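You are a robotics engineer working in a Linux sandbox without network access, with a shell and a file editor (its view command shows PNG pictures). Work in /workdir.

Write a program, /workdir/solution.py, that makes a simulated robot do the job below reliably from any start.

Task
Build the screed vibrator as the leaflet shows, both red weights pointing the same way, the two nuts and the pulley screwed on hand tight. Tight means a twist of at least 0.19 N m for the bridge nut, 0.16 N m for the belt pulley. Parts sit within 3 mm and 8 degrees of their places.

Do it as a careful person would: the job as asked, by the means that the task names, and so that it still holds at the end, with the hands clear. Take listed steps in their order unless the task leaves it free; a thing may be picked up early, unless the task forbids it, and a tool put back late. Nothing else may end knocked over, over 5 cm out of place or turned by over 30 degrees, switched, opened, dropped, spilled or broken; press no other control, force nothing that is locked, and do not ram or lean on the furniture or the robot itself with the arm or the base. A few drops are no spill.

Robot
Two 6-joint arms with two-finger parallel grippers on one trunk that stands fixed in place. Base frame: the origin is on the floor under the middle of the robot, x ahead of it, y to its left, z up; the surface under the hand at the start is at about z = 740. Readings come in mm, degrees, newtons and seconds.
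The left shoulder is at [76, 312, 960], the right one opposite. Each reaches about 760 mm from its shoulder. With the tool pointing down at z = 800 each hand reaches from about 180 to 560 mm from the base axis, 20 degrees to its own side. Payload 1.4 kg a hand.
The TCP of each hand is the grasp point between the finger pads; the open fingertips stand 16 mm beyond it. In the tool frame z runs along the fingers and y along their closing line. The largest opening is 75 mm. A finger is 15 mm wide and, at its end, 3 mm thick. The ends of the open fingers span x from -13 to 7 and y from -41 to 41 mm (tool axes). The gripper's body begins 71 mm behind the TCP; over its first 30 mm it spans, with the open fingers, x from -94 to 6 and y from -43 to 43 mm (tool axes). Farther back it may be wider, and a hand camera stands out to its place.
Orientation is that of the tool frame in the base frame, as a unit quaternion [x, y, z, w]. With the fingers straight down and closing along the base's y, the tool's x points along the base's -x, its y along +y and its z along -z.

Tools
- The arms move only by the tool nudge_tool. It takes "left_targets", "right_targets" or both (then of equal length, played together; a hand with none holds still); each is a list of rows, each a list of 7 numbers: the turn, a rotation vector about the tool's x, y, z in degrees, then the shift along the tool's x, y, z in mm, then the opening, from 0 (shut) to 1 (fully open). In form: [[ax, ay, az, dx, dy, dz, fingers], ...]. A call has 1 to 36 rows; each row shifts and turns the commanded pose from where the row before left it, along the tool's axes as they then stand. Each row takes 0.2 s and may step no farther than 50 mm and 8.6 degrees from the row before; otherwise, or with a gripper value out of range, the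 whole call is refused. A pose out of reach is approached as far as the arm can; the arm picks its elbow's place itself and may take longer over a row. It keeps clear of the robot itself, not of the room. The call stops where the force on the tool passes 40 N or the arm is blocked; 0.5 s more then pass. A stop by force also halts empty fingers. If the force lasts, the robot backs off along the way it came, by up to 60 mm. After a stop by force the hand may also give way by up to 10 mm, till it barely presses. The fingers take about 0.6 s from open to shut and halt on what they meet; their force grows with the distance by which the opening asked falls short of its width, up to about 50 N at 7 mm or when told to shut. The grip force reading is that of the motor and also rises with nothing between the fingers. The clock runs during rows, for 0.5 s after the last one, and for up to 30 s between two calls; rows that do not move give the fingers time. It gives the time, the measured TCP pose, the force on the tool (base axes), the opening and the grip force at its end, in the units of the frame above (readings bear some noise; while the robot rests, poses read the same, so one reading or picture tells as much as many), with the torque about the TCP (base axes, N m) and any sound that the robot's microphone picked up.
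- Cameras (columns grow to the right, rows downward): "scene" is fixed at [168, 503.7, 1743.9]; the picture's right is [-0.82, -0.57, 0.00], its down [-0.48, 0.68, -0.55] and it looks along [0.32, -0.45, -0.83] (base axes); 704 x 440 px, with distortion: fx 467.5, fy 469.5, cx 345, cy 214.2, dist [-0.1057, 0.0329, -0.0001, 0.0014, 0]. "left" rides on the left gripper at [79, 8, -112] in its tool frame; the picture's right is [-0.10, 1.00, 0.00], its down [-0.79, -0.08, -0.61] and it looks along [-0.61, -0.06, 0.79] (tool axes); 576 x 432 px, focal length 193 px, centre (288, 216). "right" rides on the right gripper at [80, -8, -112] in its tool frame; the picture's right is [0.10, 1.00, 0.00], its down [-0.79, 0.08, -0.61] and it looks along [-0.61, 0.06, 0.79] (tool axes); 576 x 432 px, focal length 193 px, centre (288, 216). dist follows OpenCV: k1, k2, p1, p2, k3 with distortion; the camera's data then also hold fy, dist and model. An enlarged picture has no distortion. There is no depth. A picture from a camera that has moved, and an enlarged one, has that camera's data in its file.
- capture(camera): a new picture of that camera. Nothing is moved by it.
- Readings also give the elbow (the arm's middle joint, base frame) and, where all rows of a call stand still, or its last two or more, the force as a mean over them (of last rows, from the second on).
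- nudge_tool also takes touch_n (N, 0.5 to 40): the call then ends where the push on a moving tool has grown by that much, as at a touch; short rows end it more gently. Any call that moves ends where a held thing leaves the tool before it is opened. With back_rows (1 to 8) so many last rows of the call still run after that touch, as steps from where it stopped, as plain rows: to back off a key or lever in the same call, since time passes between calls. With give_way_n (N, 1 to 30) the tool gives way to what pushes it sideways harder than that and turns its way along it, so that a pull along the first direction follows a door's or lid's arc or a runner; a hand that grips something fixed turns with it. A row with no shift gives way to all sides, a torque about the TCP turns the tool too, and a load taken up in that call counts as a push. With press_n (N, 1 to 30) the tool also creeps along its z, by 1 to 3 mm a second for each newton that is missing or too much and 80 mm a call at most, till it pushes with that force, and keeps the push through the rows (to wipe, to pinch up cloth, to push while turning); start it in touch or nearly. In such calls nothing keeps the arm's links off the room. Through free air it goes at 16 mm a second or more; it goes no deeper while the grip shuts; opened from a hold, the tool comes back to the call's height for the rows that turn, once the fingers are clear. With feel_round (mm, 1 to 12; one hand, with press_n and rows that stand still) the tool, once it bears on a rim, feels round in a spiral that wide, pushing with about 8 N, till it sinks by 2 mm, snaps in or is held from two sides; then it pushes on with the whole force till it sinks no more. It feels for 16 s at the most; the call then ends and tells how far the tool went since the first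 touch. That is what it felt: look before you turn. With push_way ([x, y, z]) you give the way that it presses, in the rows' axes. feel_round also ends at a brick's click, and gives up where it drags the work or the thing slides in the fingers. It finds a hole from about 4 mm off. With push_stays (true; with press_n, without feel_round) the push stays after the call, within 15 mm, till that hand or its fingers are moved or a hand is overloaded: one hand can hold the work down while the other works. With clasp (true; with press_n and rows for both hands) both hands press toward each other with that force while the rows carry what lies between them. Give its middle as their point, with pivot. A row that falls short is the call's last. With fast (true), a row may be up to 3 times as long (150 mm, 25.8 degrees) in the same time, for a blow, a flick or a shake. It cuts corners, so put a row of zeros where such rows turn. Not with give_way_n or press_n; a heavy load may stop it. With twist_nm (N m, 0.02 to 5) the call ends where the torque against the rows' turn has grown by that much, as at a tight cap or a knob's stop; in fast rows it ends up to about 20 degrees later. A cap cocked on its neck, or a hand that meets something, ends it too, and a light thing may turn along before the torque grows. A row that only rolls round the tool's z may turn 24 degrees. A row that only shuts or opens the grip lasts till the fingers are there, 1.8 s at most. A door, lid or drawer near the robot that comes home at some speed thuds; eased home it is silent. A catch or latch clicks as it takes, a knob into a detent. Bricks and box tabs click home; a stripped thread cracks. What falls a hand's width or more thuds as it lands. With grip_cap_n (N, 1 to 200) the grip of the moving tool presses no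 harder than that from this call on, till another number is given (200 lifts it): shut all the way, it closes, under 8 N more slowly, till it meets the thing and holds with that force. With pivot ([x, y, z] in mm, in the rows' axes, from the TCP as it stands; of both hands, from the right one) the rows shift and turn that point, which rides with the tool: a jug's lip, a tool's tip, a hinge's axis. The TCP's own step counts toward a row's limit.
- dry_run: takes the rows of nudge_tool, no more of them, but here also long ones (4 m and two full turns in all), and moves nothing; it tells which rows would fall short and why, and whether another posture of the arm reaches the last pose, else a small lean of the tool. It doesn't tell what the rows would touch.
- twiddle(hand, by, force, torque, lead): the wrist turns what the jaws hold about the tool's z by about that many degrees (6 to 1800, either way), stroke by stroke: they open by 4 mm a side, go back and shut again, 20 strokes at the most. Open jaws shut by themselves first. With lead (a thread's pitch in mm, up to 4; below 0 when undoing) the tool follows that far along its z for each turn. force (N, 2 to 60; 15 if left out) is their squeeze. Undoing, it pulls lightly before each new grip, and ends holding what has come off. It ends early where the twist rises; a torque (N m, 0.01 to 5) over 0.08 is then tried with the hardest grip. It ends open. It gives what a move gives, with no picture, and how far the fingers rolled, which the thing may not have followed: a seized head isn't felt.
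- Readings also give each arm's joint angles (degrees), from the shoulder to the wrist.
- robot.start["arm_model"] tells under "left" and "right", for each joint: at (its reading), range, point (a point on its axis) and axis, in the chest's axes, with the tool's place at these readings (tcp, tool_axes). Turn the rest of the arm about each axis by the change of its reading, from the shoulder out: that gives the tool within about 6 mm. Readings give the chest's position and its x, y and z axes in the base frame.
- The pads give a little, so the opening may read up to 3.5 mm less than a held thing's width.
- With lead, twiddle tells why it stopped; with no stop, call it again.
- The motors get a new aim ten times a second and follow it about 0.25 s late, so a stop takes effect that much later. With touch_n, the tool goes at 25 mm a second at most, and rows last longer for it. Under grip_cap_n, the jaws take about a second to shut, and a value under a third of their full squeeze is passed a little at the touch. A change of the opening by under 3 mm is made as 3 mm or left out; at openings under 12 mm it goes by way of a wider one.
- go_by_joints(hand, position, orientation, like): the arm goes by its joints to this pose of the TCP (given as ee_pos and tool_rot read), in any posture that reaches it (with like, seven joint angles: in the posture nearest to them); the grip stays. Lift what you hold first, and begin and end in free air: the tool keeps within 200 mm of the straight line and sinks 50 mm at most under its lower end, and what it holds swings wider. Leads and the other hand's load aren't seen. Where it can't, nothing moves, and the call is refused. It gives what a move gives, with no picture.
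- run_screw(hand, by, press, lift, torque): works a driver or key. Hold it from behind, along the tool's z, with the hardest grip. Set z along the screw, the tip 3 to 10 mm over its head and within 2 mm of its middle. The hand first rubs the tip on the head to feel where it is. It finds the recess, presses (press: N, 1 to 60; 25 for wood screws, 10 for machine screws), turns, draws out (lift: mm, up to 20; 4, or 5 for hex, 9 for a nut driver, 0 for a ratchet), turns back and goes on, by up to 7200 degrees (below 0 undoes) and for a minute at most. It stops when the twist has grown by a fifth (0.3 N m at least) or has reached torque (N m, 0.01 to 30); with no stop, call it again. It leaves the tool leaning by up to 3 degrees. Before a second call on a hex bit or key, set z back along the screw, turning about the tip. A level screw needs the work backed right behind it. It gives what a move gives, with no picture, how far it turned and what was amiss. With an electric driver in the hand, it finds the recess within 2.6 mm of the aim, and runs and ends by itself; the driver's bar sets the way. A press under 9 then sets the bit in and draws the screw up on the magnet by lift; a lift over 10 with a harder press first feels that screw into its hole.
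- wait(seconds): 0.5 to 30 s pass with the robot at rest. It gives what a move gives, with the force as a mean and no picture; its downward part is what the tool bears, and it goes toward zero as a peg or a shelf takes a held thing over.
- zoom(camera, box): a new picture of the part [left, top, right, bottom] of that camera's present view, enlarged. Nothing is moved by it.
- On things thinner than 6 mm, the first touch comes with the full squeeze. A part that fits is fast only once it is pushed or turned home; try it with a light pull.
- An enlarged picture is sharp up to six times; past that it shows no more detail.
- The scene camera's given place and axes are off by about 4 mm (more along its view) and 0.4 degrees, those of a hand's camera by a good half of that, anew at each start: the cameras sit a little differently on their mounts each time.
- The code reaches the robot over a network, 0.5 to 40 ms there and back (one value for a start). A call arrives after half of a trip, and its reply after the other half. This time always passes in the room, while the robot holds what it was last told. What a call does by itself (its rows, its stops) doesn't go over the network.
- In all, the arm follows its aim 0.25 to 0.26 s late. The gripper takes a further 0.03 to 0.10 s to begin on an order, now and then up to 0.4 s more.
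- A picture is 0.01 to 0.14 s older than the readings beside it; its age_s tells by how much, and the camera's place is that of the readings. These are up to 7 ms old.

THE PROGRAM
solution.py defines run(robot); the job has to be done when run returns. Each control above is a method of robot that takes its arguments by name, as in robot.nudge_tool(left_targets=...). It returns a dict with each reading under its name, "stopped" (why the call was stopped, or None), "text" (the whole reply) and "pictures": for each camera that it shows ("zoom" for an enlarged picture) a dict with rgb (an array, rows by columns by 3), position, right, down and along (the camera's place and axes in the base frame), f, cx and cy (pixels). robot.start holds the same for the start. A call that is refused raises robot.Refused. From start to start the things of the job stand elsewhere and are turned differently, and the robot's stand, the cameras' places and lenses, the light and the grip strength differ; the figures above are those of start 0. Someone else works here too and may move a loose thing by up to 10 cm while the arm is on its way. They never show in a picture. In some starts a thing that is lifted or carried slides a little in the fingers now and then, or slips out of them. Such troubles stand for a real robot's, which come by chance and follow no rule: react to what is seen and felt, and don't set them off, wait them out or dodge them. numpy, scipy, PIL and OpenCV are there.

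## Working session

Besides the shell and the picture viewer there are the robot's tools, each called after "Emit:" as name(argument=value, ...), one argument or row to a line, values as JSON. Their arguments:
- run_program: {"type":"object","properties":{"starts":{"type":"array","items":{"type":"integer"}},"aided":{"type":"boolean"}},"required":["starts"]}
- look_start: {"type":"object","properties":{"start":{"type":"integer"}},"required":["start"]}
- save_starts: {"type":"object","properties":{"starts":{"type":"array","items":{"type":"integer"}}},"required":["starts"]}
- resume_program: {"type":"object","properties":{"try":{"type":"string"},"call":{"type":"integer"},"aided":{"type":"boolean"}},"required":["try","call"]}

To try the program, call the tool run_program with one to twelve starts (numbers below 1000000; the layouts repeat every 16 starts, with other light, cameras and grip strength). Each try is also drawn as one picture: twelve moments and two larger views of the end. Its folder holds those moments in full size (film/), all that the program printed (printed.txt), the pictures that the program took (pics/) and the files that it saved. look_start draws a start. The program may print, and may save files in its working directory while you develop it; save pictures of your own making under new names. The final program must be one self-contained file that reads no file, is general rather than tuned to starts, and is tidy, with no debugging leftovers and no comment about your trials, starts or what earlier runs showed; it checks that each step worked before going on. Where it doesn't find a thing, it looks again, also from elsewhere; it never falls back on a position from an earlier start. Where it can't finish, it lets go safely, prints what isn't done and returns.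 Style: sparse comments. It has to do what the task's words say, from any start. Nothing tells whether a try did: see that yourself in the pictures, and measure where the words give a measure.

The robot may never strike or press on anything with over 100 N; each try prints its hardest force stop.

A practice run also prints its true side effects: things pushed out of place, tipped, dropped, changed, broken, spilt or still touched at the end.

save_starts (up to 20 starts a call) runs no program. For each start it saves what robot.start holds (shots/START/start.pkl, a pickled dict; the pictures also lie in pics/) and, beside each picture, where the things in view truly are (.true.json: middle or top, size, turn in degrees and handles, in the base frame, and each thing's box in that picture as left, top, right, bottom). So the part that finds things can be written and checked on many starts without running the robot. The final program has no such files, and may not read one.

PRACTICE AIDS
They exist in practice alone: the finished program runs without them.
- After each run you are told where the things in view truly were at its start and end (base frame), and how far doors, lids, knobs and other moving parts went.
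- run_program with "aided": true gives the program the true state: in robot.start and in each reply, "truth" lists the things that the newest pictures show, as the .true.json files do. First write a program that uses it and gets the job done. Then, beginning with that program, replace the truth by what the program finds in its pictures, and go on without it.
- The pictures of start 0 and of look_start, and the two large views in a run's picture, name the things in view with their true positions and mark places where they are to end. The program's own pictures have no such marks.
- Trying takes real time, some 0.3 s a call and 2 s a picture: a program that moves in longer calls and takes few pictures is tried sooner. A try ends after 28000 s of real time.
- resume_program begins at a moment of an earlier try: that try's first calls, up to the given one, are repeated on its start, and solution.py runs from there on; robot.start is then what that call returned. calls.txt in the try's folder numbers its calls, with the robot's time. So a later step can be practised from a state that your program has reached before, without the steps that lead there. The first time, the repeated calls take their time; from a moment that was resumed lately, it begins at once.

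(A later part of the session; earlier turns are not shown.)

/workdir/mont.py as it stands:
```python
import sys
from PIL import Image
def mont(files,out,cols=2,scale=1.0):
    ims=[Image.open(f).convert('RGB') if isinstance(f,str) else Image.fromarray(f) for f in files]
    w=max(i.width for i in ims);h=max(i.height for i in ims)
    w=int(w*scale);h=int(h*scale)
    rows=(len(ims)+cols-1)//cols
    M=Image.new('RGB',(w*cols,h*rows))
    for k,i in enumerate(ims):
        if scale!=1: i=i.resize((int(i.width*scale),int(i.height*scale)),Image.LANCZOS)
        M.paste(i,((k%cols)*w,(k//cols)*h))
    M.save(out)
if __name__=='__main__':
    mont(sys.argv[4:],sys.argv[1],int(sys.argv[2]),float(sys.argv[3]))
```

```bash
cd /workdir && ls runs/053_start72 runs/053_start72/k | head -120 && cat runs/053_start72/log.txt | tail -120 | cut -c1-220
```

```text
runs/053_start72:
c0.pkl
c0.stages
c1.pkl
c1.stages
c2.pkl
c2.stages
c3.pkl
c3.stages
calls.txt
film
film.png
k
log.pkl
log.txt
pics
printed.txt
solution.py

runs/053_start72/k:
0013_fingers.jpg
0014_base.jpg
0017_base.jpg
0020_base.jpg
0023_base.jpg
0026_base.jpg
0029_base.jpg
0032_base.jpg
0036_fingers.jpg
0037_base.jpg
0040_base.jpg
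0043_base.jpg
0046_base.jpg
0049_base.jpg
0052_base.jpg
0055_base.jpg
0062_blob.jpg
0063_blob.jpg
0064_blob.jpg
0065_blob.jpg
0066_blob.jpg
0067_blob.jpg
0068_around.jpg
0068_blob.jpg
0072_blob.jpg
0073_blob.jpg
0074_around.jpg
0074_blob.jpg
0078_around.jpg
0078_blob.jpg
0081_around.jpg
0084_around.jpg
0087_around.jpg
0091_around.jpg
0094_around.jpg
0097_around.jpg
0100_around.jpg
0103_around.jpg
0106_around.jpg
0110_sight.jpg
0111_sight.jpg
0120_around.jpg
0120_blob.jpg
0123_sight.jpg
0135_sight.jpg
0148_held.jpg
0152_orient.jpg
0153_held.jpg
0156_orient.jpg
0159_orient.jpg
0163_orient.jpg
0166_orient.jpg
0170_orient.jpg
0173_orient.jpg
0174_held.jpg
0180_orient.jpg
0186_orient.jpg
0187_gauge.jpg
0192_orient.jpg
0195_orient.jpg
0198_orient.jpg
0206_orient.jpg
0207_gauge.jpg
0210_sight.jpg
0215_sight.jpg
0234_held.jpg
0237_orient.jpg
0238_held.jpg
0241_orient.jpg
0244_orient.jpg
0247_orient.jpg
0250_orient.jpg
0253_orient.jpg
0256_orient.jpg
0257_held.jpg
0264_orient.jpg
0269_orient.jpg
0270_gauge.jpg
0273_sight.jpg
0279_sight.jpg
0290_held.jpg
0293_orient.jpg
0294_held.jpg
0295_shaft.jpg
0298_orient.jpg
0302_orient.jpg
0305_orient.jpg
0306_held.jpg
0322_orient.jpg
0325_orient.jpg
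0328_orient.jpg
0331_orient.jpg
0334_orient.jpg
0338_orient.jpg
0342_orient.jpg
0348_orient.jpg
0349_shaft.jpg
0350_gauge.jpg
0353_orient.jpg
0354_gauge.jpg
[198 402s] orient 0.78 0.67 [-0.13 -0.19  0.27] [ 0.01  0.04 -0.03]
[198 402s] aim [0.26 0.58 0.36] [ 0.01 -0.19  0.39]
[201 415s] press 30 [-9.69  6.72 18.53] [ 1.6 -0.8 29.7]
[202 418s] press 12.0 [-3.15  1.32 29.07] [-1.1  0.3 14. ]
[203 421s] press 0 [-1.61 -0.44 31.57] [-3.2  1.4  0.6]
[206 426s] orient 0.84 0.83 [0.86 0.92 0.62] [-0.06 -0.11  0.1 ]
[207 427s] gauge lower bearing 0.82 1.0 [-0.02 -0.14 -0.27] [0.18 0.37 0.  ]
[207 427s] PRINT c1 207
[207 427s] DONE 1 lower bearing
[207 427s] plan shaft [471.41 422.78] left fit 30.08 gap 7.0 tilt 29.0 to [524.33 -11.49] 0.0
[207 427s] route 175 None 1.0 load 0
[210 432s] sight shaft 13 0.85 1.0 [ 0.47  0.62 -0.78]
[215 438s] sight shaft 6 0.81 1.0 [-0.53  1.12 -0.3 ]
[227 449s] grip error [-0.29 -0.11  0.55] [ 0.07 -0.1  -0.14]
[234 461s] held shaft 0.76 0.84 [ 0.4  -0.21  0.24] [-0.29  0.42  0.04] 18.9
[234 461s] route 220 None 1.0 load 3.04
[237 470s] orient 0.84 0.8 [2.11 0.94 0.94] [-0.14 -0.27  0.2 ]
[238 471s] held shaft 0.73 0.84 [-0.08  0.03 -0.  ] [ 0.05  0.02 -0.  ] 18.9
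[241 477s] orient 0.83 0.81 [-1.58 -1.89 -0.28] [ 0.06  0.02 -0.21]
[241 477s] aim [-10.3    2.73 -17.43] [ 0.93  1.61 -0.3 ]
[244 483s] orient 0.83 0.8 [ 0.01 -0.24 -0.29] [-0.04  0.03 -0.04]
[244 483s] aim [-2.67 -0.54 -0.03] [-0.03  0.47 -0.02]
[247 490s] orient 0.84 0.79 [-0.09  0.16  0.13] [0.   0.01 0.01]
[247 490s] aim [1.78 1.9  0.95] [-0.07 -0.37  0.17]
[250 496s] orient 0.83 0.79 [-0.23  0.03 -0.08] [0.01 0.05 0.03]
[250 496s] aim [ 0.39 -1.11  1.26] [-0.07 -0.31  0.2 ]
[253 502s] orient 0.83 0.8 [ 0.17  0.12 -0.  ] [-0.01 -0.03 -0.02]
[253 502s] aim [-1.04  0.45 -1.81] [ 0.12 -0.16  0.09]
[256 507s] orient 0.85 0.79 [-0.18 -0.36 -0.06] [ 0.    0.05 -0.01]
[256 507s] aim [-0.56  0.23 -0.25] [ 0.07 -0.21  0.2 ]
[257 509s] held shaft 0.73 0.84 [-0.02  0.1   0.02] [ 0.1  -0.   -0.06] 18.9
[262 523s] swinging 0.77 0.11
[264 526s] orient 0.78 0.76 [-0.8   1.34 -0.9 ] [0.16 0.19 0.01]
[264 526s] sink shaft 0 4 [ 1.27  0.14 -0.98] [ 1.61 -0.26 -0.73] [-0.01 -0.2  -0.13]
[269 534s] orient 0.84 0.81 [ 1.12 -0.58  1.18] [-0.16 -0.19  0.03]
[270 535s] gauge shaft 0.83 1.0 [ 0.92 -0.43 -1.21] [-0.04  0.07  0.05]
[270 535s] PRINT c2 270
[270 535s] DONE 2 shaft
[270 535s] plan weight [326.69 -39.88] left fit 27.36 gap 7.0 tilt 29.0 to [524.92 -12.34] 0.0
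[270 535s] route 175 None 1.34 load 0
[273 540s] sight weight 13 0.99 1.0 [-0.28 -1.66 -0.62]
[275 543s] swinging 0.1 0.16
[279 547s] sight weight 6 0.98 1.0 [0.76 0.8  0.12]
[283 552s] grip error [0.21 0.53 0.53] [ 0.11  0.02 -0.17]
[290 563s] held weight 0.99 0.87 [ 0.   -0.52  0.89] [ 0.41 -0.09 -0.02] 47.7
[290 563s] route 175 None 1.0 load 4.83
[293 573s] orient 0.86 0.88 [2.07 1.32 1.01] [-0.01 -0.28  0.22]
[294 574s] held weight 0.9 0.88 [-0.02  0.03 -0.03] [-0.04  0.    0.03] 47.7
[295 576s] shaft 0.8 0.78 [ 0.19 -0.32 -0.37] [ 0.07 -0.07  0.06] top [ 0.07 -0.45] yaw -29.92
[298 582s] orient 0.85 0.89 [-1.34 -1.55 -0.31] [-0.01  0.02 -0.23]
[298 582s] aim [-3.6  -3.21  1.01] [ 0.09 -0.   -0.76]
[300 586s] swinging 0.57 0.0
[302 588s] orient 0.84 0.89 [-0.05 -0.04  0.19] [-0.   -0.01  0.  ]
[302 588s] aim [ 0.11 -0.17  2.33] [-0.14 -0.24  0.12]
[305 594s] orient 0.84 0.89 [ 0.28 -0.16  0.35] [-0.03 -0.02  0.02]
[305 594s] aim [-0.46 -0.58  1.7 ] [-0.31 -0.24  0.22]
[306 595s] held weight 0.87 0.87 [ 0.03 -0.03  0.02] [-0.   -0.01 -0.03] 47.7
[322 632s] orient 0.86 0.52 [-0.82  1.37 -1.99] [ 0.06  0.36 -0.01]
[322 632s] sink lower weight 0 4 [0.59 1.13 3.2 ] [0.57 0.84 4.66] [-0.11  0.42 -0.07]
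[325 649s] orient 0.86 0.51 [-2.47 -0.75 -1.3 ] [ 0.16  0.29 -0.18]
[325 649s] sink lower weight 4 9.5 [0.57 0.84 4.66] [0.14 0.34 3.98] [-0.61 -0.03  3.86]
[328 663s] orient 0.84 0.51 [-1.94  2.71 -1.59] [ 0.25  0.57 -0.02]
[328 663s] sink lower weight -8 15.0 [0.14 0.34 3.98] [0.52 0.59 3.86] [-0.46 -0.16  0.81]
[331 679s] orient 0.83 0.51 [-2.42  0.35 -1.84] [ 0.19  0.24 -0.01]
[331 679s] sink lower weight 13 20.5 [0.52 0.59 3.86] [0.05 0.17 3.41] [-1.1  -0.2   3.73]
[334 696s] orient 0.86 0.5 [-2.42  3.78 -5.88] [ 0.48  0.79 -0.05]
[334 696s] sink lower weight -18 26.0 [0.05 0.17 3.41] [ 0.38 -0.27  3.88] [-0.96 -0.05  0.61]
[336 711s] swinging 0.0 0.16
[338 714s] orient 0.82 0.48 [-2.36 -0.47 -2.33] [0.25 0.22 0.01]
[338 714s] sink lower weight 24 31.5 [ 0.38 -0.27  3.88] [ 0.34 -2.24  1.91] [-2.57 -0.69  3.23]
[339 726s] stopped left stopped in row 31 (left hand): the arm was blocked; the commanded pose is now the measured one
[342 731s] orient 0.48 0.5 [15.89 -2.29  8.03] [ 0.19 -0.5   1.8 ]
[342 731s] sink lower weight -30 37.0 [ 0.34 -2.24  1.91] [ 5.05  8.73 15.64] [ 0.32 -2.29  0.49]
[348 742s] orient 0.34 0.74 [ 7.94 -3.43  7.06] [0.65 0.43 1.49]
[349 744s] shaft 0.15 0.62 [ 0.    0.   -0.01] [ 3.09 -3.56 -0.  ] top [-5.9  -5.12] yaw -30.02
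[350 745s] gauge lower weight 0.28 0.81 [ 0.97  0.47 25.7 ] [ 3.81  2.04 -0.25]
[353 748s] orient 0.52 0.74 [15.18 -3.88 10.25] [ 0.15 -2.91  1.19]
[354 750s] gauge lower weight 0.3 0.82 [ 0.67  1.47 29.06] [10.65  2.06  0.66]
[357 753s] orient 0.41 0.75 [17.11 -1.25  4.62] [ 0.   -0.6   1.16]
[357 753s] PRINT lower weight: the lower weight is not seen at its place
[362 758s] route 0 None 5.49 load 0
[365 761s] route 0 None 6.0 load 0
[368 764s] route 0 None 6.0 load 0
[370 767s] swinging 1.27 0.1
[372 769s] route 0 None 6.0 load 0
[375 773s] route 0 None 6.0 load 0
[378 776s] orient 0.78 0.84 [0.68 1.02 0.04] [-0.05  0.02  0.14]
[379 777s] shaft 0.61 1.0 [ 1.77  0.01 -0.04] [ 2.52 -4.14  0.25] top [-5.07 -4.17] yaw -29.76
[380 782s] gauge lower weight 0.79 0.83 [-0.33 -0.58  1.23] [ 0.94  0.22 -0.09]
[380 782s] route 0 None 6.0 load 0
[381 788s] route 0 None 4.57 load 0
[384 795s] orient 0.89 0.74 [-0.04  0.08 -0.05] [ 0.05 -0.08 -0.  ]
[385 796s] orient 0.89 0.74 [0.   0.   0.02] [ 0. -0. -0.]
[386 797s] shaft 0.57 0.8 [ 0.   -0.   -0.01] [ 2.15 -3.1   0.01] top [-5.13 -3.57] yaw -29.81
[387 798s] gauge lower weight 0.64 0.76 [ 0.79 -0.23  2.21] [ 1.5  -0.2   0.87]
[387 798s] PRINT c3 387
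[387 798s] DONE 3 lower weight
[387 799s] PRINT spacer: no hand can bring the spacer to its place
[392 804s] PRINT spacer: no hand can bring the spacer to its place
[397 808s] PRINT spacer: no hand can bring the spacer to its place
[402 812s] PRINT spacer: no hand can bring the spacer to its place
[407 816s] PRINT spacer: no hand can bring the spacer to its place
[416 824s] swinging 1.91 0.38
[417 825s] PRINT spacer: no hand can bring the spacer to its place
[422 829s] swinging 1.05 0.11
[427 833s] swinging 1.49 0.27
[428 834s] PRINT spacer: no hand can bring the spacer to its place
[433 839s] swinging 0.22 0.16
[438 843s] swinging 2.03 0.48
[439 844s] PRINT spacer: no hand can bring the spacer to its place
[444 849s] swinging 0.1 0.16
[447 851s] swinging 1.7 0.38
[448 852s] PRINT spacer: no hand can bring the spacer to its place
[453 856s] swinging 6.99 1.26
[456 859s] swinging 0.71 0.14
[459 861s] swinging 1.44 0.18
[460 862s] PRINT spacer: no hand can bring the spacer to its place
[460 862s] PRINT GAVE UP the spacer could not be fitted
[460 862s] route 0 None 6.0 load 0
[461 867s] PRINT time 867
```

View /workdir/runs/053_start72/film.png

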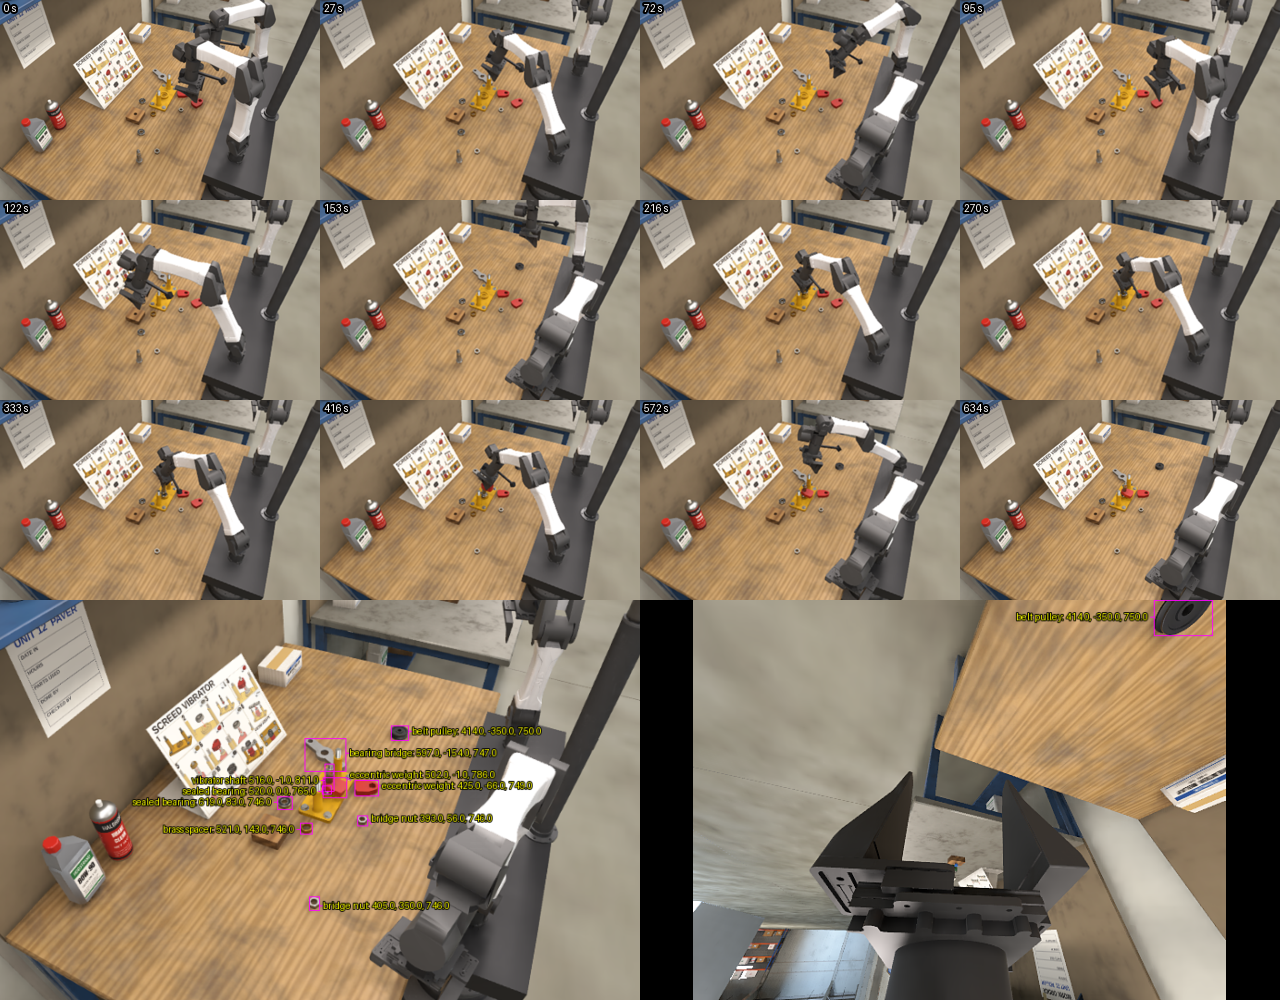

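```bash
cd /workdir && cat src/i_job.py
```

```text
# ---------------------------------------------------------------- the assembly

WEIGHTS_YAW = 270    # heavy side toward the robot, where the hand has room between the posts
HOVER = 25.0


@dataclass(eq=False)
class Stage:
    """One step of the leaflet. Levels are those of the part's underside over the bench."""
    name: str
    kind: Kind
    level: float                # when it is home
    entry: float                # where it meets what it goes on
    rest: float                 # from where on it may be let go
    yaws: tuple = tuple(range(0, 360, 10))
    at: tuple = (0, 0)
    rides: bool = False         # on the shaft
    press: float = 12.0
    pitch: float = 0.0
    part: Part = None

    def rises(self, over=HOVER):
        """The heights over home through which the hand carries the part; bearings are pressed the last way."""
        return steps_to(self.entry + over - self.level, self.rest - 2 - self.level if self.kind is BEARING else 0)


def leaflet():
    shaft_yaws = tuple(WEIGHTS_YAW + sixth + more for sixth in SIXTHS for more in (0, -6, 6))
    return [Stage("lower bearing", BEARING, SEAT_FLOOR, 24.7, 26, press=30),
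            Stage("shaft", SHAFT, SHAFT_LEVEL, 30.8, 27, shaft_yaws, press=20),
            Stage("lower weight", WEIGHT, 37, SHAFT_TOP, 85, rides=True),
            Stage("spacer", SPACER, 55, SHAFT_TOP, 85, rides=True),
            Stage("upper weight", WEIGHT, 68, SHAFT_TOP, 85, rides=True),
            Stage("upper bearing", BEARING, 88.3, SHAFT_TOP, 107.5, rides=True, press=32),
            Stage("bridge", BRIDGE, 90.2, SHAFT_TOP, 103, (90, 270), press=20),
            *(Stage(f"{which} nut", NUT, 104.5, STUD_TOP, 117.9, at=at, pitch=2.0) for which, at in zip(("first", "second"), POSTS)),
            Stage("pulley", PULLEY, 109.5, SHAFT_TOP, 119, pitch=1.75)]


def reddish(rgb):
    r, g, b = cv2.GaussianBlur(rgb, (0, 0), 1).astype(float).transpose(2, 0, 1) + 4
    return (r > 1.8 * g) & (r > 1.8 * b)


class Assembly:
    """Fits the parts one after the other and checks each of them."""

    def __init__(self, bench):
        self.bench, self.survey, self.stages = bench, Survey(bench), leaflet()
        self.handler = Handler(bench, self.survey)
        self.done = []

    def fitted(self, kind):
        return [stage.part for stage in self.stages if stage.kind is kind and stage.part and stage.part.state == "fitted"]

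    def place(self, stage, like=None):
        """The pose of the part at home, turned like the given one."""
        if stage.rides:
            T = self.fitted(SHAFT)[0].pose @ shift(z=stage.level - SHAFT_LEVEL)
        else:
            T = self.bench.base.pose @ shift(*stage.at, stage.level)
        return T if like is None else T @ spin(bearing_of((inv(T) @ like)[:, 0]))

    def goals(self, stage):
        if stage.kind is not WEIGHT:
            return [self.place(stage) @ spin(yaw) for yaw in stage.yaws]
        below = [part for part in self.fitted(WEIGHT) if part is not stage.part]
        return [self.place(stage, below[0].pose)] if below else [self.place(stage) @ spin(yaw) for yaw in SIXTHS]

    def finishes(self, stage, planner):
        if stage.pitch:
            return planner.screwing(self.place(stage)[:3, 3], stage.rises())
        return planner.finishes(self.goals(stage), stage.rises())

    # ---- measuring

    def sight_shaft(self, hand):
        """Measures how the shaft leans in its bearing, and while it is bare how it is turned."""
        bench, shaft = self.bench, self.fitted(SHAFT)[0]
        riders = [stage.part for stage in self.stages if stage.rides and stage.part and stage.part.state == "fitted"]
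        stand = self.place(self.stages[1], shaft.pose)
        top = [stage for stage in self.done if stage.rides and stage.kind is BEARING]
        shape = SHAFT.shape[3:] + [Moved(body, shift(z=stage.level - SHAFT_LEVEL)) for stage in top for body in BEARING.shape]
        view = hand.look(apply(stand, (0, 0, 78)), 36)
        into, others = inv(hand.camera(view)), bench.screens(view, [shaft, *(stage.part for stage in top)])
        poses = [into @ stand @ about((0, 0, 6), rot(lean)) for lean in disc(6, 1.5)]
        moves = disc(1.5, 0.5) @ (into @ stand)[:3, :3].T
        fit = view.find(shape, poses, moves, 0.4, (2, 2, 0.1 if riders else 3, 0.5, 0.5, 0.5), others)
        if riders:
            fit = view.refine(shape, fit.pose, (6, 6, 0.1, 0.05, 0.05, 0.3), (3, 2, 1.5, 1, 1), others, prior=into @ stand)
        else:
            fits = [view.refine(shape, fit.pose @ spin(yaw), (1, 1, 4, 0.3, 0.3, 0.3), (3, 2, 1.5, 1, 1), others) for yaw in range(-24, 31, 6)]
            fit = max(fits, key=lambda f: f.quality)
        E = inv(into @ stand) @ fit.pose  #DBG
        log("shaft", fit.quality, fit.seen, E[:3, 3], rotvec(E), "top", apply(E, (0, 0, 95))[:2], "yaw", bearing_of((inv(into @ bench.base.pose) @ fit.pose)[:, 0]))  #DBG
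        keep("shaft", view, shape, fit.pose, others)  #DBG
        if fit.quality < 0.4 or fit.seen < 0.1:
            return False
        move = inv(into) @ fit.pose @ inv(shaft.pose)
        for part in (shaft, *riders):
            part.pose = move @ part.pose
        return True

    def gauge(self, hand, stage, span, aside=1.0):
        """How far a part is short of home, within a span over it and that far aside; None if it is not seen there."""
        part, kind = stage.part, stage.kind
        home = self.place(stage, part.pose)
        view = hand.look(apply(home, (*kind.middle, (kind.height + span) / 2)), max(kind.radius, (kind.height + span) / 2) + aside + 7)
        into, others = inv(hand.camera(view)), self.bench.screens(view, [part])
        guess, middle = into @ home @ shift(z=span / 2), (0, 0, kind.height / 2)
        moves = disc(aside, 0.5, np.arange(-span / 2 - 2, span / 2 + 2, 0.6)) @ guess[:3, :3].T
        turns = range(-30, 30, 5) if kind.period in (60, 360) else (0,)
        fit = view.find(kind.shape, [guess @ spin(turn) for turn in turns], moves, 0.5, (1, 1, 4, 0.3, 0.3, 3), others)
        if fit.quality < 0.62:
            most = min(18, 600 / kind.bulk)
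            poses = [guess @ about(middle, rot(lean)) for lean in most * disc(1, 1 / 3)]
            fit = max(fit, view.find(kind.shape, poses, moves, 0.5, (4, 4, 4, 1, 1, 3), others), key=lambda f: f.quality)
        E = inv(into @ home) @ fit.pose
        log("gauge", stage.name, fit.quality, fit.seen, E[:3, 3], rotvec(E))  #DBG
        keep("gauge", view, kind.shape, fit.pose, others)  #DBG
        if fit.quality < (0.41 if kind is WEIGHT else 0.49) + aside / 100:
            return None
        part.pose = home @ E
        return float(E[2, 3])

    def short_of_home(self, hand, stage):
        for _ in range(2):
            if (short := self.gauge(hand, stage, stage.rest - stage.level)) is not None:
                return short
            hand.slide(shift(z=4), 4)
            self.bench.orient(hand)
        stage.part.state = "lost"
        raise Trouble(f"the {stage.name} is not seen at its place")

    def weights_yaw(self, hand):
        """Where the red weights point, from what shows of them under the bridge, and how well that agrees."""
        bench, weights = self.bench, self.fitted(WEIGHT)
        view = hand.look(apply(bench.base.pose, (0, 0, 62)), 68)
        base = inv(hand.camera(view)) @ bench.base.pose
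        above = [(p.kind.shape, base @ inv(bench.base.pose) @ p.pose) for kind in (BRIDGE, NUT, PULLEY) for p in self.fitted(kind)]
        free = ~view.silhouette([*view.blockers, *above, ([body for body in BASE.shape if body.z1 > 30], base)], 2)
        red, levels = reddish(view.rgb) & free, [stage.level for stage in self.stages if stage.kind is WEIGHT]

        def agreement(yaw):
            mask = view.silhouette([(WEIGHT.shape, base @ shift(z=level) @ spin(yaw)) for level in levels]) & free
            return (mask & red).sum() / max(1, (mask | red).sum())

        yaw = max(range(0, 360, 3), key=agreement)
        log("weights", yaw, agreement(yaw), red.sum())  #DBG
        for part, level in zip(weights, levels):
            part.pose = bench.base.pose @ shift(z=level) @ spin(yaw)
        keep("weights", view, WEIGHT.shape, base @ shift(z=68) @ spin(yaw), above)  #DBG
        return yaw, agreement(yaw)

    # ---- moving finely

    def aim(self, hand, goal, points, within, lead=None, tries=8):
        """Brings points of the tool to rest where the goal has them; gives the joints' lead that did it."""
        command = hand.joints_for(goal) + (hand.lead() if lead is None else lead)
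        points = np.atleast_2d(points)
        for attempt in range(tries):
            if hand.swoop(command, 14):
                raise Trouble("the arm was stopped")
            self.bench.orient(hand)
            misses, turn = hand.error(goal, points)
            miss, worst = misses.mean(0), np.linalg.norm(misses[:, :2], axis=1).max()
            log("aim", miss, turn)  #DBG
            turn *= attempt < 2 or norm(turn) > 0.8 or worst > norm(miss[:2]) + 0.4
            gain = 1.0 if attempt < 2 or worst > 2 else 0.6
            move = shift(*(gain * miss)) @ about(apply(hand.pose(), points.mean(0)), rot(gain * turn))
            command = command + hand.joints_for(move @ hand.pose()) - hand.joints_for(hand.pose())
            if worst < within * (1 + 0.1 * attempt) and -6 < miss[2] < within + 1.3 and norm(turn) < 1.5 * within + 0.4:
                break
        if worst > 3:
            raise Trouble("the hand does not come to rest at its aim")
        return command - hand.joints_for(goal)

    def offset(self, hand, goal):
        """Where the held part is in the axes of its goal."""
        return (inv(goal) @ hand.pose() @ hand.held.in_hand)[:3, 3]

    def line_up(self, hand, stage, goal):
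        """Holds the part just over what it goes on; gives its goal as now measured."""
        part, bench = hand.held, self.bench
        holes = [(-POST_Y, 0, 0), (POST_Y, 0, 0)] if stage.kind is BRIDGE else [(0, 0, 0)]
        bench.orient(hand)
        self.handler.inspect(hand)
        if stage.rides:
            self.sight_shaft(hand)
            goal = min(self.goals(stage), key=lambda T: norm(rotvec(inv(goal) @ T))) if stage.kind is WEIGHT else self.place(stage, goal)
        for _ in range(3):
            if not stage.kind.period:
                part.in_hand = twin_near(part.kind, part.in_hand, inv(hand.pose()) @ goal)
            if Planner(bench, part, 2.5).placing(hand, inv(part.in_hand), [goal], stage.rises(10)) is None:
                raise Trouble(f"the {part.kind.name} cannot be fitted as it sits in the fingers")
            self.aim(hand, goal @ shift(z=stage.entry + 5 - stage.level) @ inv(part.in_hand), apply(part.in_hand, holes), 0.7)
            if self.handler.inspect(hand) < 0.8:
                break
        return goal

    def sink(self, hand, stage, goal):
        """Lowers the held part, working it on where it catches; tells whether it can be let go there."""
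        in_hand, guided = hand.held.in_hand, stage.rest - stage.level
        point, enough = in_hand[:3, 3], guided if stage.pitch or stage.kind is BEARING else 1.5
        twists = {WEIGHT: (4, -8, 13, -18, 24, -30), BRIDGE: (0.6, -1.2, 1.2)}.get(stage.kind, (3, -6, 6, -6, 6))
        moving, firm = True, 4
        for i, twist in enumerate((0, *twists)):
            if moving:
                hand.lower(point, -goal[:3, 2], self.offset(hand, goal)[2] + 3, 1.3)
            held = inv(goal) @ hand.pose() @ in_hand
            centred = goal @ shift(z=held[2, 3]) @ spin(bearing_of(held[:, 0])) @ inv(in_hand)
            if not twist or held[2, 3] < enough:
                hand.push(point, -3 * UP)
            elif held[2, 3] < guided + 1:
                firm += 1.5 if stage.kind is BRIDGE else 5.5
                hand.stir(hand.pose(), point, -firm * UP, 2, np.clip(twist, -4, 4))
            else:
                hand.stir(centred, point, -4 * UP, min(1.5 + 1.5 * i, 6), twist)
            self.bench.orient(hand)
            offset = self.offset(hand, goal)
            log("sink", stage.name, twist, firm, held[:3, 3], offset, rotvec(inv(goal) @ hand.pose() @ in_hand))  #DBG
            if offset[2] < enough or offset[2] > stage.entry - stage.level - 1.5 > 20:
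                break
            if moving := offset[2] < held[2, 3] - 2:
                hand.push(point, -0.5 * UP)
        if firm > 10:
            hand.push(point, -0.4 * firm * UP)
        return offset[2] < guided and (offset[2] < stage.entry - stage.level - 4 or norm(offset[:2]) < (2.5 if stage.pitch else 1.6))

    def put_on(self, stage):
        """Fetches the part and brings it onto its seat; it is still held then."""
        plan = self.handler.fetch(stage.kind.name, lambda planner: self.finishes(stage, planner))
        hand, goal = plan.hand, plan.goal
        stage.part, hand.fix = hand.held, np.eye(4)
        self.bench.travel(hand, hand.joints_for(goal @ shift(z=stage.rises()[-1]) @ inv(stage.part.in_hand)))
        for _ in range(3):
            goal = self.line_up(hand, stage, goal)
            if self.sink(hand, stage, goal):
                return plan
            hand.push(stage.part.in_hand[:3, 3], 0 * UP)
            hand.lift(stage.rises()[-1] - self.offset(hand, goal)[2])
        raise Trouble(f"the {stage.name} does not go on")

    def back_off(self, hand):
        tips = apply(hand.pose(), PAD)
        hand.slide(shift(z=max(25, self.bench.height_to_clear(shift(*tips)))), 8)

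    def hover(self, hand, T, jaws, rise):
        hand.fix, hand.jaws = np.eye(4), jaws
        self.bench.travel(hand, hand.joints_for(shift(z=rise) @ T))
        self.bench.orient(hand)

    def press(self, stage, force):
        """Presses a part home with the fingertips, toward its high side; gives the hand that did it, if there was room."""
        part = stage.part
        top, jaws = apply(part.pose, part.kind.height * UP), 0 if part.kind is SHAFT else PRESS_JAWS
        rise = max(25, self.bench.height_to_clear(shift(*top)))
        plan = Planner(self.bench, part).pressing(top, rise, force, jaws)
        if plan is None:
            return None
        hand, T, tip = plan.hand, plan.grip, lowest_tip(plan.grip[:3, :3]) * (1, 0, 1)
        way = -UP + (0.12 * self.fitted(WEIGHT)[0].pose[:3, 1] if stage.rides else 0)
        if part.kind is BEARING:
            across = np.cross(T[:3, 1], UP)
            T = shift(*(np.clip(70 * (self.place(stage) - part.pose)[:3, 2] @ across, -3, 3) * across)) @ T
        self.hover(hand, T, jaws, rise)
        self.aim(hand, shift(z=7) @ T, tip, 1.0)
        hand.slide(shift(z=hand.error(T, tip)[0][2] - 1.5), 3)
        hand.stir(hand.pose(), tip, force * way, 4, rows=26)
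        for share in (1, 0.4, 0):
            hand.push(tip, share * force * way)
            log("press", share * force, apply(inv(self.bench.base.pose) @ hand.pose(), tip), hand.force)  #DBG
        self.back_off(hand)
        return hand

    def right_shaft(self):
        """The weights tip the shaft in its bearing; the hand sets it upright by its end, so that the bridge drops home."""
        shaft, bench = self.fitted(SHAFT)[0], self.bench
        level = max(111, (inv(bench.base.pose) @ self.fitted(BRIDGE)[0].pose)[2, 3] + BRIDGE.height + 2)
        end, jaws = (level - SHAFT_LEVEL) * UP, 30
        plan = Planner(bench, shaft, 2).pressing(apply(shaft.pose, end), 30, 6, jaws)
        if plan is None or level > SHAFT_TOP - 3:
            return None
        hand, T = plan.hand, shift(*(3.5 * np.cross(UP, plan.grip[:3, 1]))) @ plan.grip
        self.hover(hand, T, jaws, 30)
        self.aim(hand, shift(z=SHAFT_TOP + 2 - level) @ T, PAD, 1.5)
        self.sight_shaft(hand)
        hand.slide(shift(z=hand.error(T, PAD)[0][2]), 3)
        hand.rest()
        point = apply(inv(hand.pose()) @ shaft.pose, end) * (1, 0, 1)
        hand.set_jaws(0)
        home, target = self.place(self.stages[1]), hand.pose()
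        for _ in range(8):
            hand.blend([hand.leaning(hand.joints_for(target), point, -6 * UP)] * 6)
            bench.orient(hand)
            miss = (apply(home, end) - apply(hand.pose(), point)) * (1, 1, 0)
            log("right shaft", miss, hand.opening, hand.force)  #DBG
            if norm(miss) < 0.6:
                break
            target = about(apply(home, 9 * UP), rot(np.degrees(np.cross(UP, miss)) / (end[2] - 9))) @ target
        hand.push(point, -1 * UP)
        hand.set_jaws(jaws)
        self.back_off(hand)
        return hand

    def watch(self, stage):
        """Brings a hand's camera to a part on the base."""
        point = self.place(stage)[:3, 3]
        for hand in sorted(self.bench.hands, key=lambda h: norm(shoulder(h.side) - point)):
            if (joints := self.bench.viewpoint(hand, point, 0, 15, 0, 130)) is not None:
                self.hover(hand, hand.model(joints), FULL_OPENING, 0)
                return hand
        raise Trouble(f"the {stage.name} cannot be looked at")

    # ---- the steps

    def stack(self, stage):
        if stage.part and stage.part.state == "fitted":
            hand = self.watch(stage)
        else:
            hand = self.put_on(stage).hand
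            self.handler.let_go(hand, "fitted")
            self.back_off(hand)
        presses, allowed = 0, 3.5 if stage.kind in (WEIGHT, SPACER) else 2.3
        for attempt in range(7):
            self.bench.orient(hand)
            if stage.rides or stage.kind is BRIDGE:
                self.sight_shaft(hand)
            short = self.short_of_home(hand, stage)
            if short < allowed and lean_of(inv(self.place(stage)) @ stage.part.pose) < 4 and (presses or stage.kind is not BEARING):
                return
            if stage.kind is BRIDGE and short > 3.5 and attempt % 3 < 2:
                hand = self.right_shaft()
            elif attempt < 6:
                hand, presses = self.press(stage, min(stage.press + 5 * presses, 33)), presses + 1
            if hand is None:
                break
        if stage.kind not in (BEARING, SHAFT):
            stage.part.state, stage.part.perched = "loose", True
        raise Trouble(f"the {stage.name} does not go home")

    def fit_bridge(self, stage):
        self.stack(stage)
        for fixed in (self.stages[1], *(s for s in self.stages if s.rides), stage):
            fixed.part.pose = self.place(fixed, fixed.part.pose)
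        self.bench.landmarks.append(stage.part)

    def turn_back(self, stage, plan):
        tool = self.place(stage, plan.goal) @ plan.grip
        angle = wrap(bearing_of(tool[:, 1]) - bearing_of(plan.hand.pose()[:, 1]) - 60) + 60
        plan.hand.turn(self.place(stage)[:3, 3], angle, rise=10)

    def regrip(self, stage, plan, lead):
        """Brings the open jaws to the beginning of the stroke; gives how far from home the part is, and the lead."""
        hand, part = plan.hand, stage.part
        self.turn_back(stage, plan)
        if lead is None:
            self.bench.orient(hand)
            self.gauge(hand, stage, stage.rest - stage.level)
        short = (inv(self.place(stage)) @ part.pose)[2, 3]
        goal = twin_near(stage.kind, self.place(stage, part.pose), plan.goal) @ plan.grip
        lead = self.aim(hand, shift(z=short + 1) @ goal, PAD, 1.6, lead, 5)
        short = self.short_of_home(hand, stage)
        for _ in range(5):
            miss = hand.error(shift(z=max(short, 0)) @ goal, PAD)[0][2]
            if -1.5 < miss < 3:
                break
            log("finish", miss)  #DBG
            hand.slide(shift(z=miss), 3)
        return short, lead

    def stroke(self, stage, hand, angle, down=0.0, aside=0.0, **options):
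        """Turns the part clockwise and lets go of it; gives how far the hand went, and whether the twist stopped it."""
        part, home = stage.part, self.place(stage)
        if not hand.held:
            hand.set_jaws(0)
            if not hand.grips(stage.kind):
                raise Trouble(f"the fingers missed the {stage.name}")
        if aside:
            ends = [about(home[:3, 3], rz(turn)) @ hand.pose() for turn in (0, -angle)]
            aside = max((aside, -aside), key=lambda force: min(
                joint_margin(hand.side, hand.leaning(hand.joints_for(T), PAD, force * T[:3, 1] - down * UP)) for T in ends))
            for share in (0.5, 1):
                hand.push(PAD, share * (aside * hand.pose()[:3, 1] - down * UP))
        start, pose = hand.heading(), hand.pose() @ part.in_hand if hand.held else part.pose
        stopped = TWIST_STOP in hand.turn(home[:3, 3], -angle, -stage.pitch * angle / 360, down=down, aside=aside, **options)
        if stopped:
            hand.turn(home[:3, 3], -3, step=1.5)
        turned = wrap(start - hand.heading() - 60) + 60
        log("stroke", stage.name, angle, turned, bool(stopped), "torque", hand.torque[2] + np.cross((hand.pose() - home)[:3, 3], hand.force)[2] / 1000, hand.force, hand.opening)  #DBG
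        if aside:
            hand.push(PAD, 0.4 * (aside * hand.pose()[:3, 1] - down * UP))
        if stopped or aside:
            hand.push(PAD, 0 * UP)
        short = max(0, (inv(home) @ pose)[2, 3] - stage.pitch * turned / 360)
        part.pose, part.state, hand.held = self.place(stage, pose @ spin(-turned)) @ shift(z=short), "fitted", None
        hand.set_jaws(screwing_jaws(stage.kind))
        return turned, stopped

    def start_thread(self, stage):
        if stage.part and stage.part.state == "fitted":
            plan = best_of(self.finishes(stage, Planner(self.bench, stage.part)))
            if plan is None:
                raise Trouble(f"there is no room to turn the {stage.name}")
            self.hover(plan.hand, plan.goal @ plan.grip, screwing_jaws(stage.kind), stage.rises()[-1])
        else:
            plan = self.put_on(stage)
            self.stroke(stage, plan.hand, plan.stroke, down=2, twist_nm=0.35)
        return plan

    def screw_nut(self, stage):
        plan, lead, stops = self.start_thread(stage), None, 0
        for _ in range(int(3600 / plan.stroke)):
            short, lead = self.regrip(stage, plan, lead)
            angle = wrap(plan.hand.heading() - (bearing_of((plan.goal @ plan.grip)[:, 1]) - 90)) + plan.stroke
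            turned, stopped = self.stroke(stage, plan.hand, angle, down=1, step=8 if short > 2.3 else 4, twist_nm=0.35)
            stops = stops + 1 if stopped else 0
            if stops > 1 and turned < 12 and short < min(0.6 + 0.4 * stops, 2.6):
                self.turn_back(stage, plan)
                return self.back_off(plan.hand)
        raise Trouble(f"the {stage.name} does not come tight")

    def screw_pulley(self, stage):
        """The shaft turns freely, so the last strokes brake it by bearing on it."""
        plan, lead = self.start_thread(stage), None
        hand, yaw, turned, braking, tight = plan.hand, None, 0, False, False
        for _ in range(int(4800 / plan.stroke)):
            short, lead = self.regrip(stage, plan, lead)
            before, (yaw, agreement) = yaw, self.weights_yaw(hand)
            if tight and agreement < 0.85:
                yaw = before - turned
            follows = before is not None and abs(wrap(before - yaw - turned)) < (10 if braking else turned / 2)
            tight = tight or braking and follows and short < 2.3
            braking = braking or follows
            to_go = (yaw - WEIGHTS_YAW + 7) % 360 - 7
            if tight and to_go < 5:
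                return self.back_off(hand)
            if tight:
                turned, _ = self.stroke(stage, hand, min(to_go, plan.stroke), step=5)
            elif braking:
                turned, _ = self.stroke(stage, hand, 55, down=22, aside=20, step=4)
            else:
                turned, _ = self.stroke(stage, hand, plan.stroke, down=1)
        raise Trouble(f"the {stage.name} does not come tight")

    def search_place(self, stage, part):
        """A part that was lost over its place may have fallen onto it."""
        stage.part, part.pose = part, min(self.goals(stage), key=lambda T: norm(rotvec(inv(part.pose) @ T)))
        for hand in self.survey.views_of(part):
            self.bench.orient(hand)
            if stage.rides:
                self.sight_shaft(hand)
            if (short := self.gauge(hand, stage, stage.entry - stage.level + 2, 9)) is not None:
                aside = norm((inv(self.place(stage)) @ part.pose)[:2, 3])
                part.perched = short > stage.rest - stage.level + 0.5 or aside > 3.5
                part.state = "loose" if part.perched else "fitted"

    def recover(self, stage):
        self.handler.free_hands()
        for part in self.bench.parts:
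            if part.state == "lost" and part.kind.name in PARTS_LIST:
                self.survey.search_bench(part)
                if part.state == "lost" and part.kind is stage.kind and norm((part.pose - self.place(stage))[:2, 3]) < 40:
                    self.search_place(stage, part)
                self.survey.search_perches(part)
        if self.survey.missing():
            self.survey.everything()

    def build(self):
        for stage in self.stages[len(self.done):]:
            step = {BRIDGE: self.fit_bridge, NUT: self.screw_nut, PULLEY: self.screw_pulley}.get(stage.kind, self.stack)
            for attempt in range(10):
                try:
                    if attempt:
                        self.recover(stage)
                    step(stage)
                    break
                except Trouble as trouble:
                    print(f"{stage.name}: {trouble}")
            else:
                raise Trouble(f"the {stage.name} could not be fitted")
            self.done.append(stage)
            checkpoint(self)  #DBG

    def leave(self):
        with suppress(Trouble):
            if any(hand.held for hand in self.bench.hands):
                self.handler.free_hands()
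        for hand in self.bench.hands:
            with suppress(Trouble):
                self.bench.park(hand)


def run(robot):
    assembly = Assembly(Bench(robot))
    try:
        assembly.bench.get_bearings()
        assembly.survey.everything()
        assembly.build()
    except Trouble as trouble:
        print(f"Gave up: {trouble}. Not done:", ", ".join(s.name for s in assembly.stages if s not in assembly.done))
    assembly.leave()
```

```bash
cd /workdir && K=runs/053_start72/k; ls $K | sed -n 95,140p | tr '\n' ' '; python3 mont.py v/m.jpg 4 0.75 $K/0306_held.jpg $K/0322_orient.jpg $K/0331_orient.jpg $K/0338_orient.jpg $K/0342_orient.jpg $K/0348_orient.jpg $K/0350_gauge.jpg $K/0380_gauge.jpg $K/0379_shaft.jpg $K/0386_shaft.jpg $K/0387_gauge.jpg; sed -n 305,348p runs/053_start72/calls.txt | cut -c1-200
```

```text
0342_orient.jpg 0348_orient.jpg 0349_shaft.jpg 0350_gauge.jpg 0353_orient.jpg 0354_gauge.jpg 0357_orient.jpg 0365_around.jpg 0368_around.jpg 0372_around.jpg 0375_around.jpg 0378_orient.jpg 0379_shaft.jpg 0380_gauge.jpg 0384_orient.jpg 0385_orient.jpg 0386_shaft.jpg 0387_gauge.jpg 305 408.8 s zoom
306 408.9 s zoom
307 410.5 s nudge_tool
308 412.0 s nudge_tool
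309 413.7 s nudge_tool
310 415.0 s nudge_tool
311 416.4 s nudge_tool
312 417.9 s nudge_tool
313 419.3 s nudge_tool
314 420.8 s nudge_tool
315 422.4 s nudge_tool
316 424.0 s nudge_tool
317 425.5 s nudge_tool
318 426.9 s nudge_tool
319 428.2 s nudge_tool
320 430.0 s nudge_tool
321 431.0 s wait
322 431.0 s zoom
323 437.9 s nudge_tool
324 438.9 s wait
325 438.9 s zoom
326 445.8 s nudge_tool
327 446.8 s wait
328 446.8 s zoom
329 453.7 s nudge_tool
330 454.7 s wait
331 454.7 s zoom
332 461.6 s nudge_tool
333 462.6 s wait
334 462.6 s zoom
335 469.7 s nudge_tool
336 470.7 s wait
337 471.8 s wait
338 471.8 s zoom
339 479.2 s nudge_tool
340 479.9 s go_by_joints
341 480.9 s wait
342 481.0 s zoom
343 483.0 s nudge_tool
344 484.8 s nudge_tool
345 485.9 s nudge_tool
346 488.9 s nudge_tool
347 489.9 s wait
348 489.9 s zoom
```

View /workdir/v/m.jpg

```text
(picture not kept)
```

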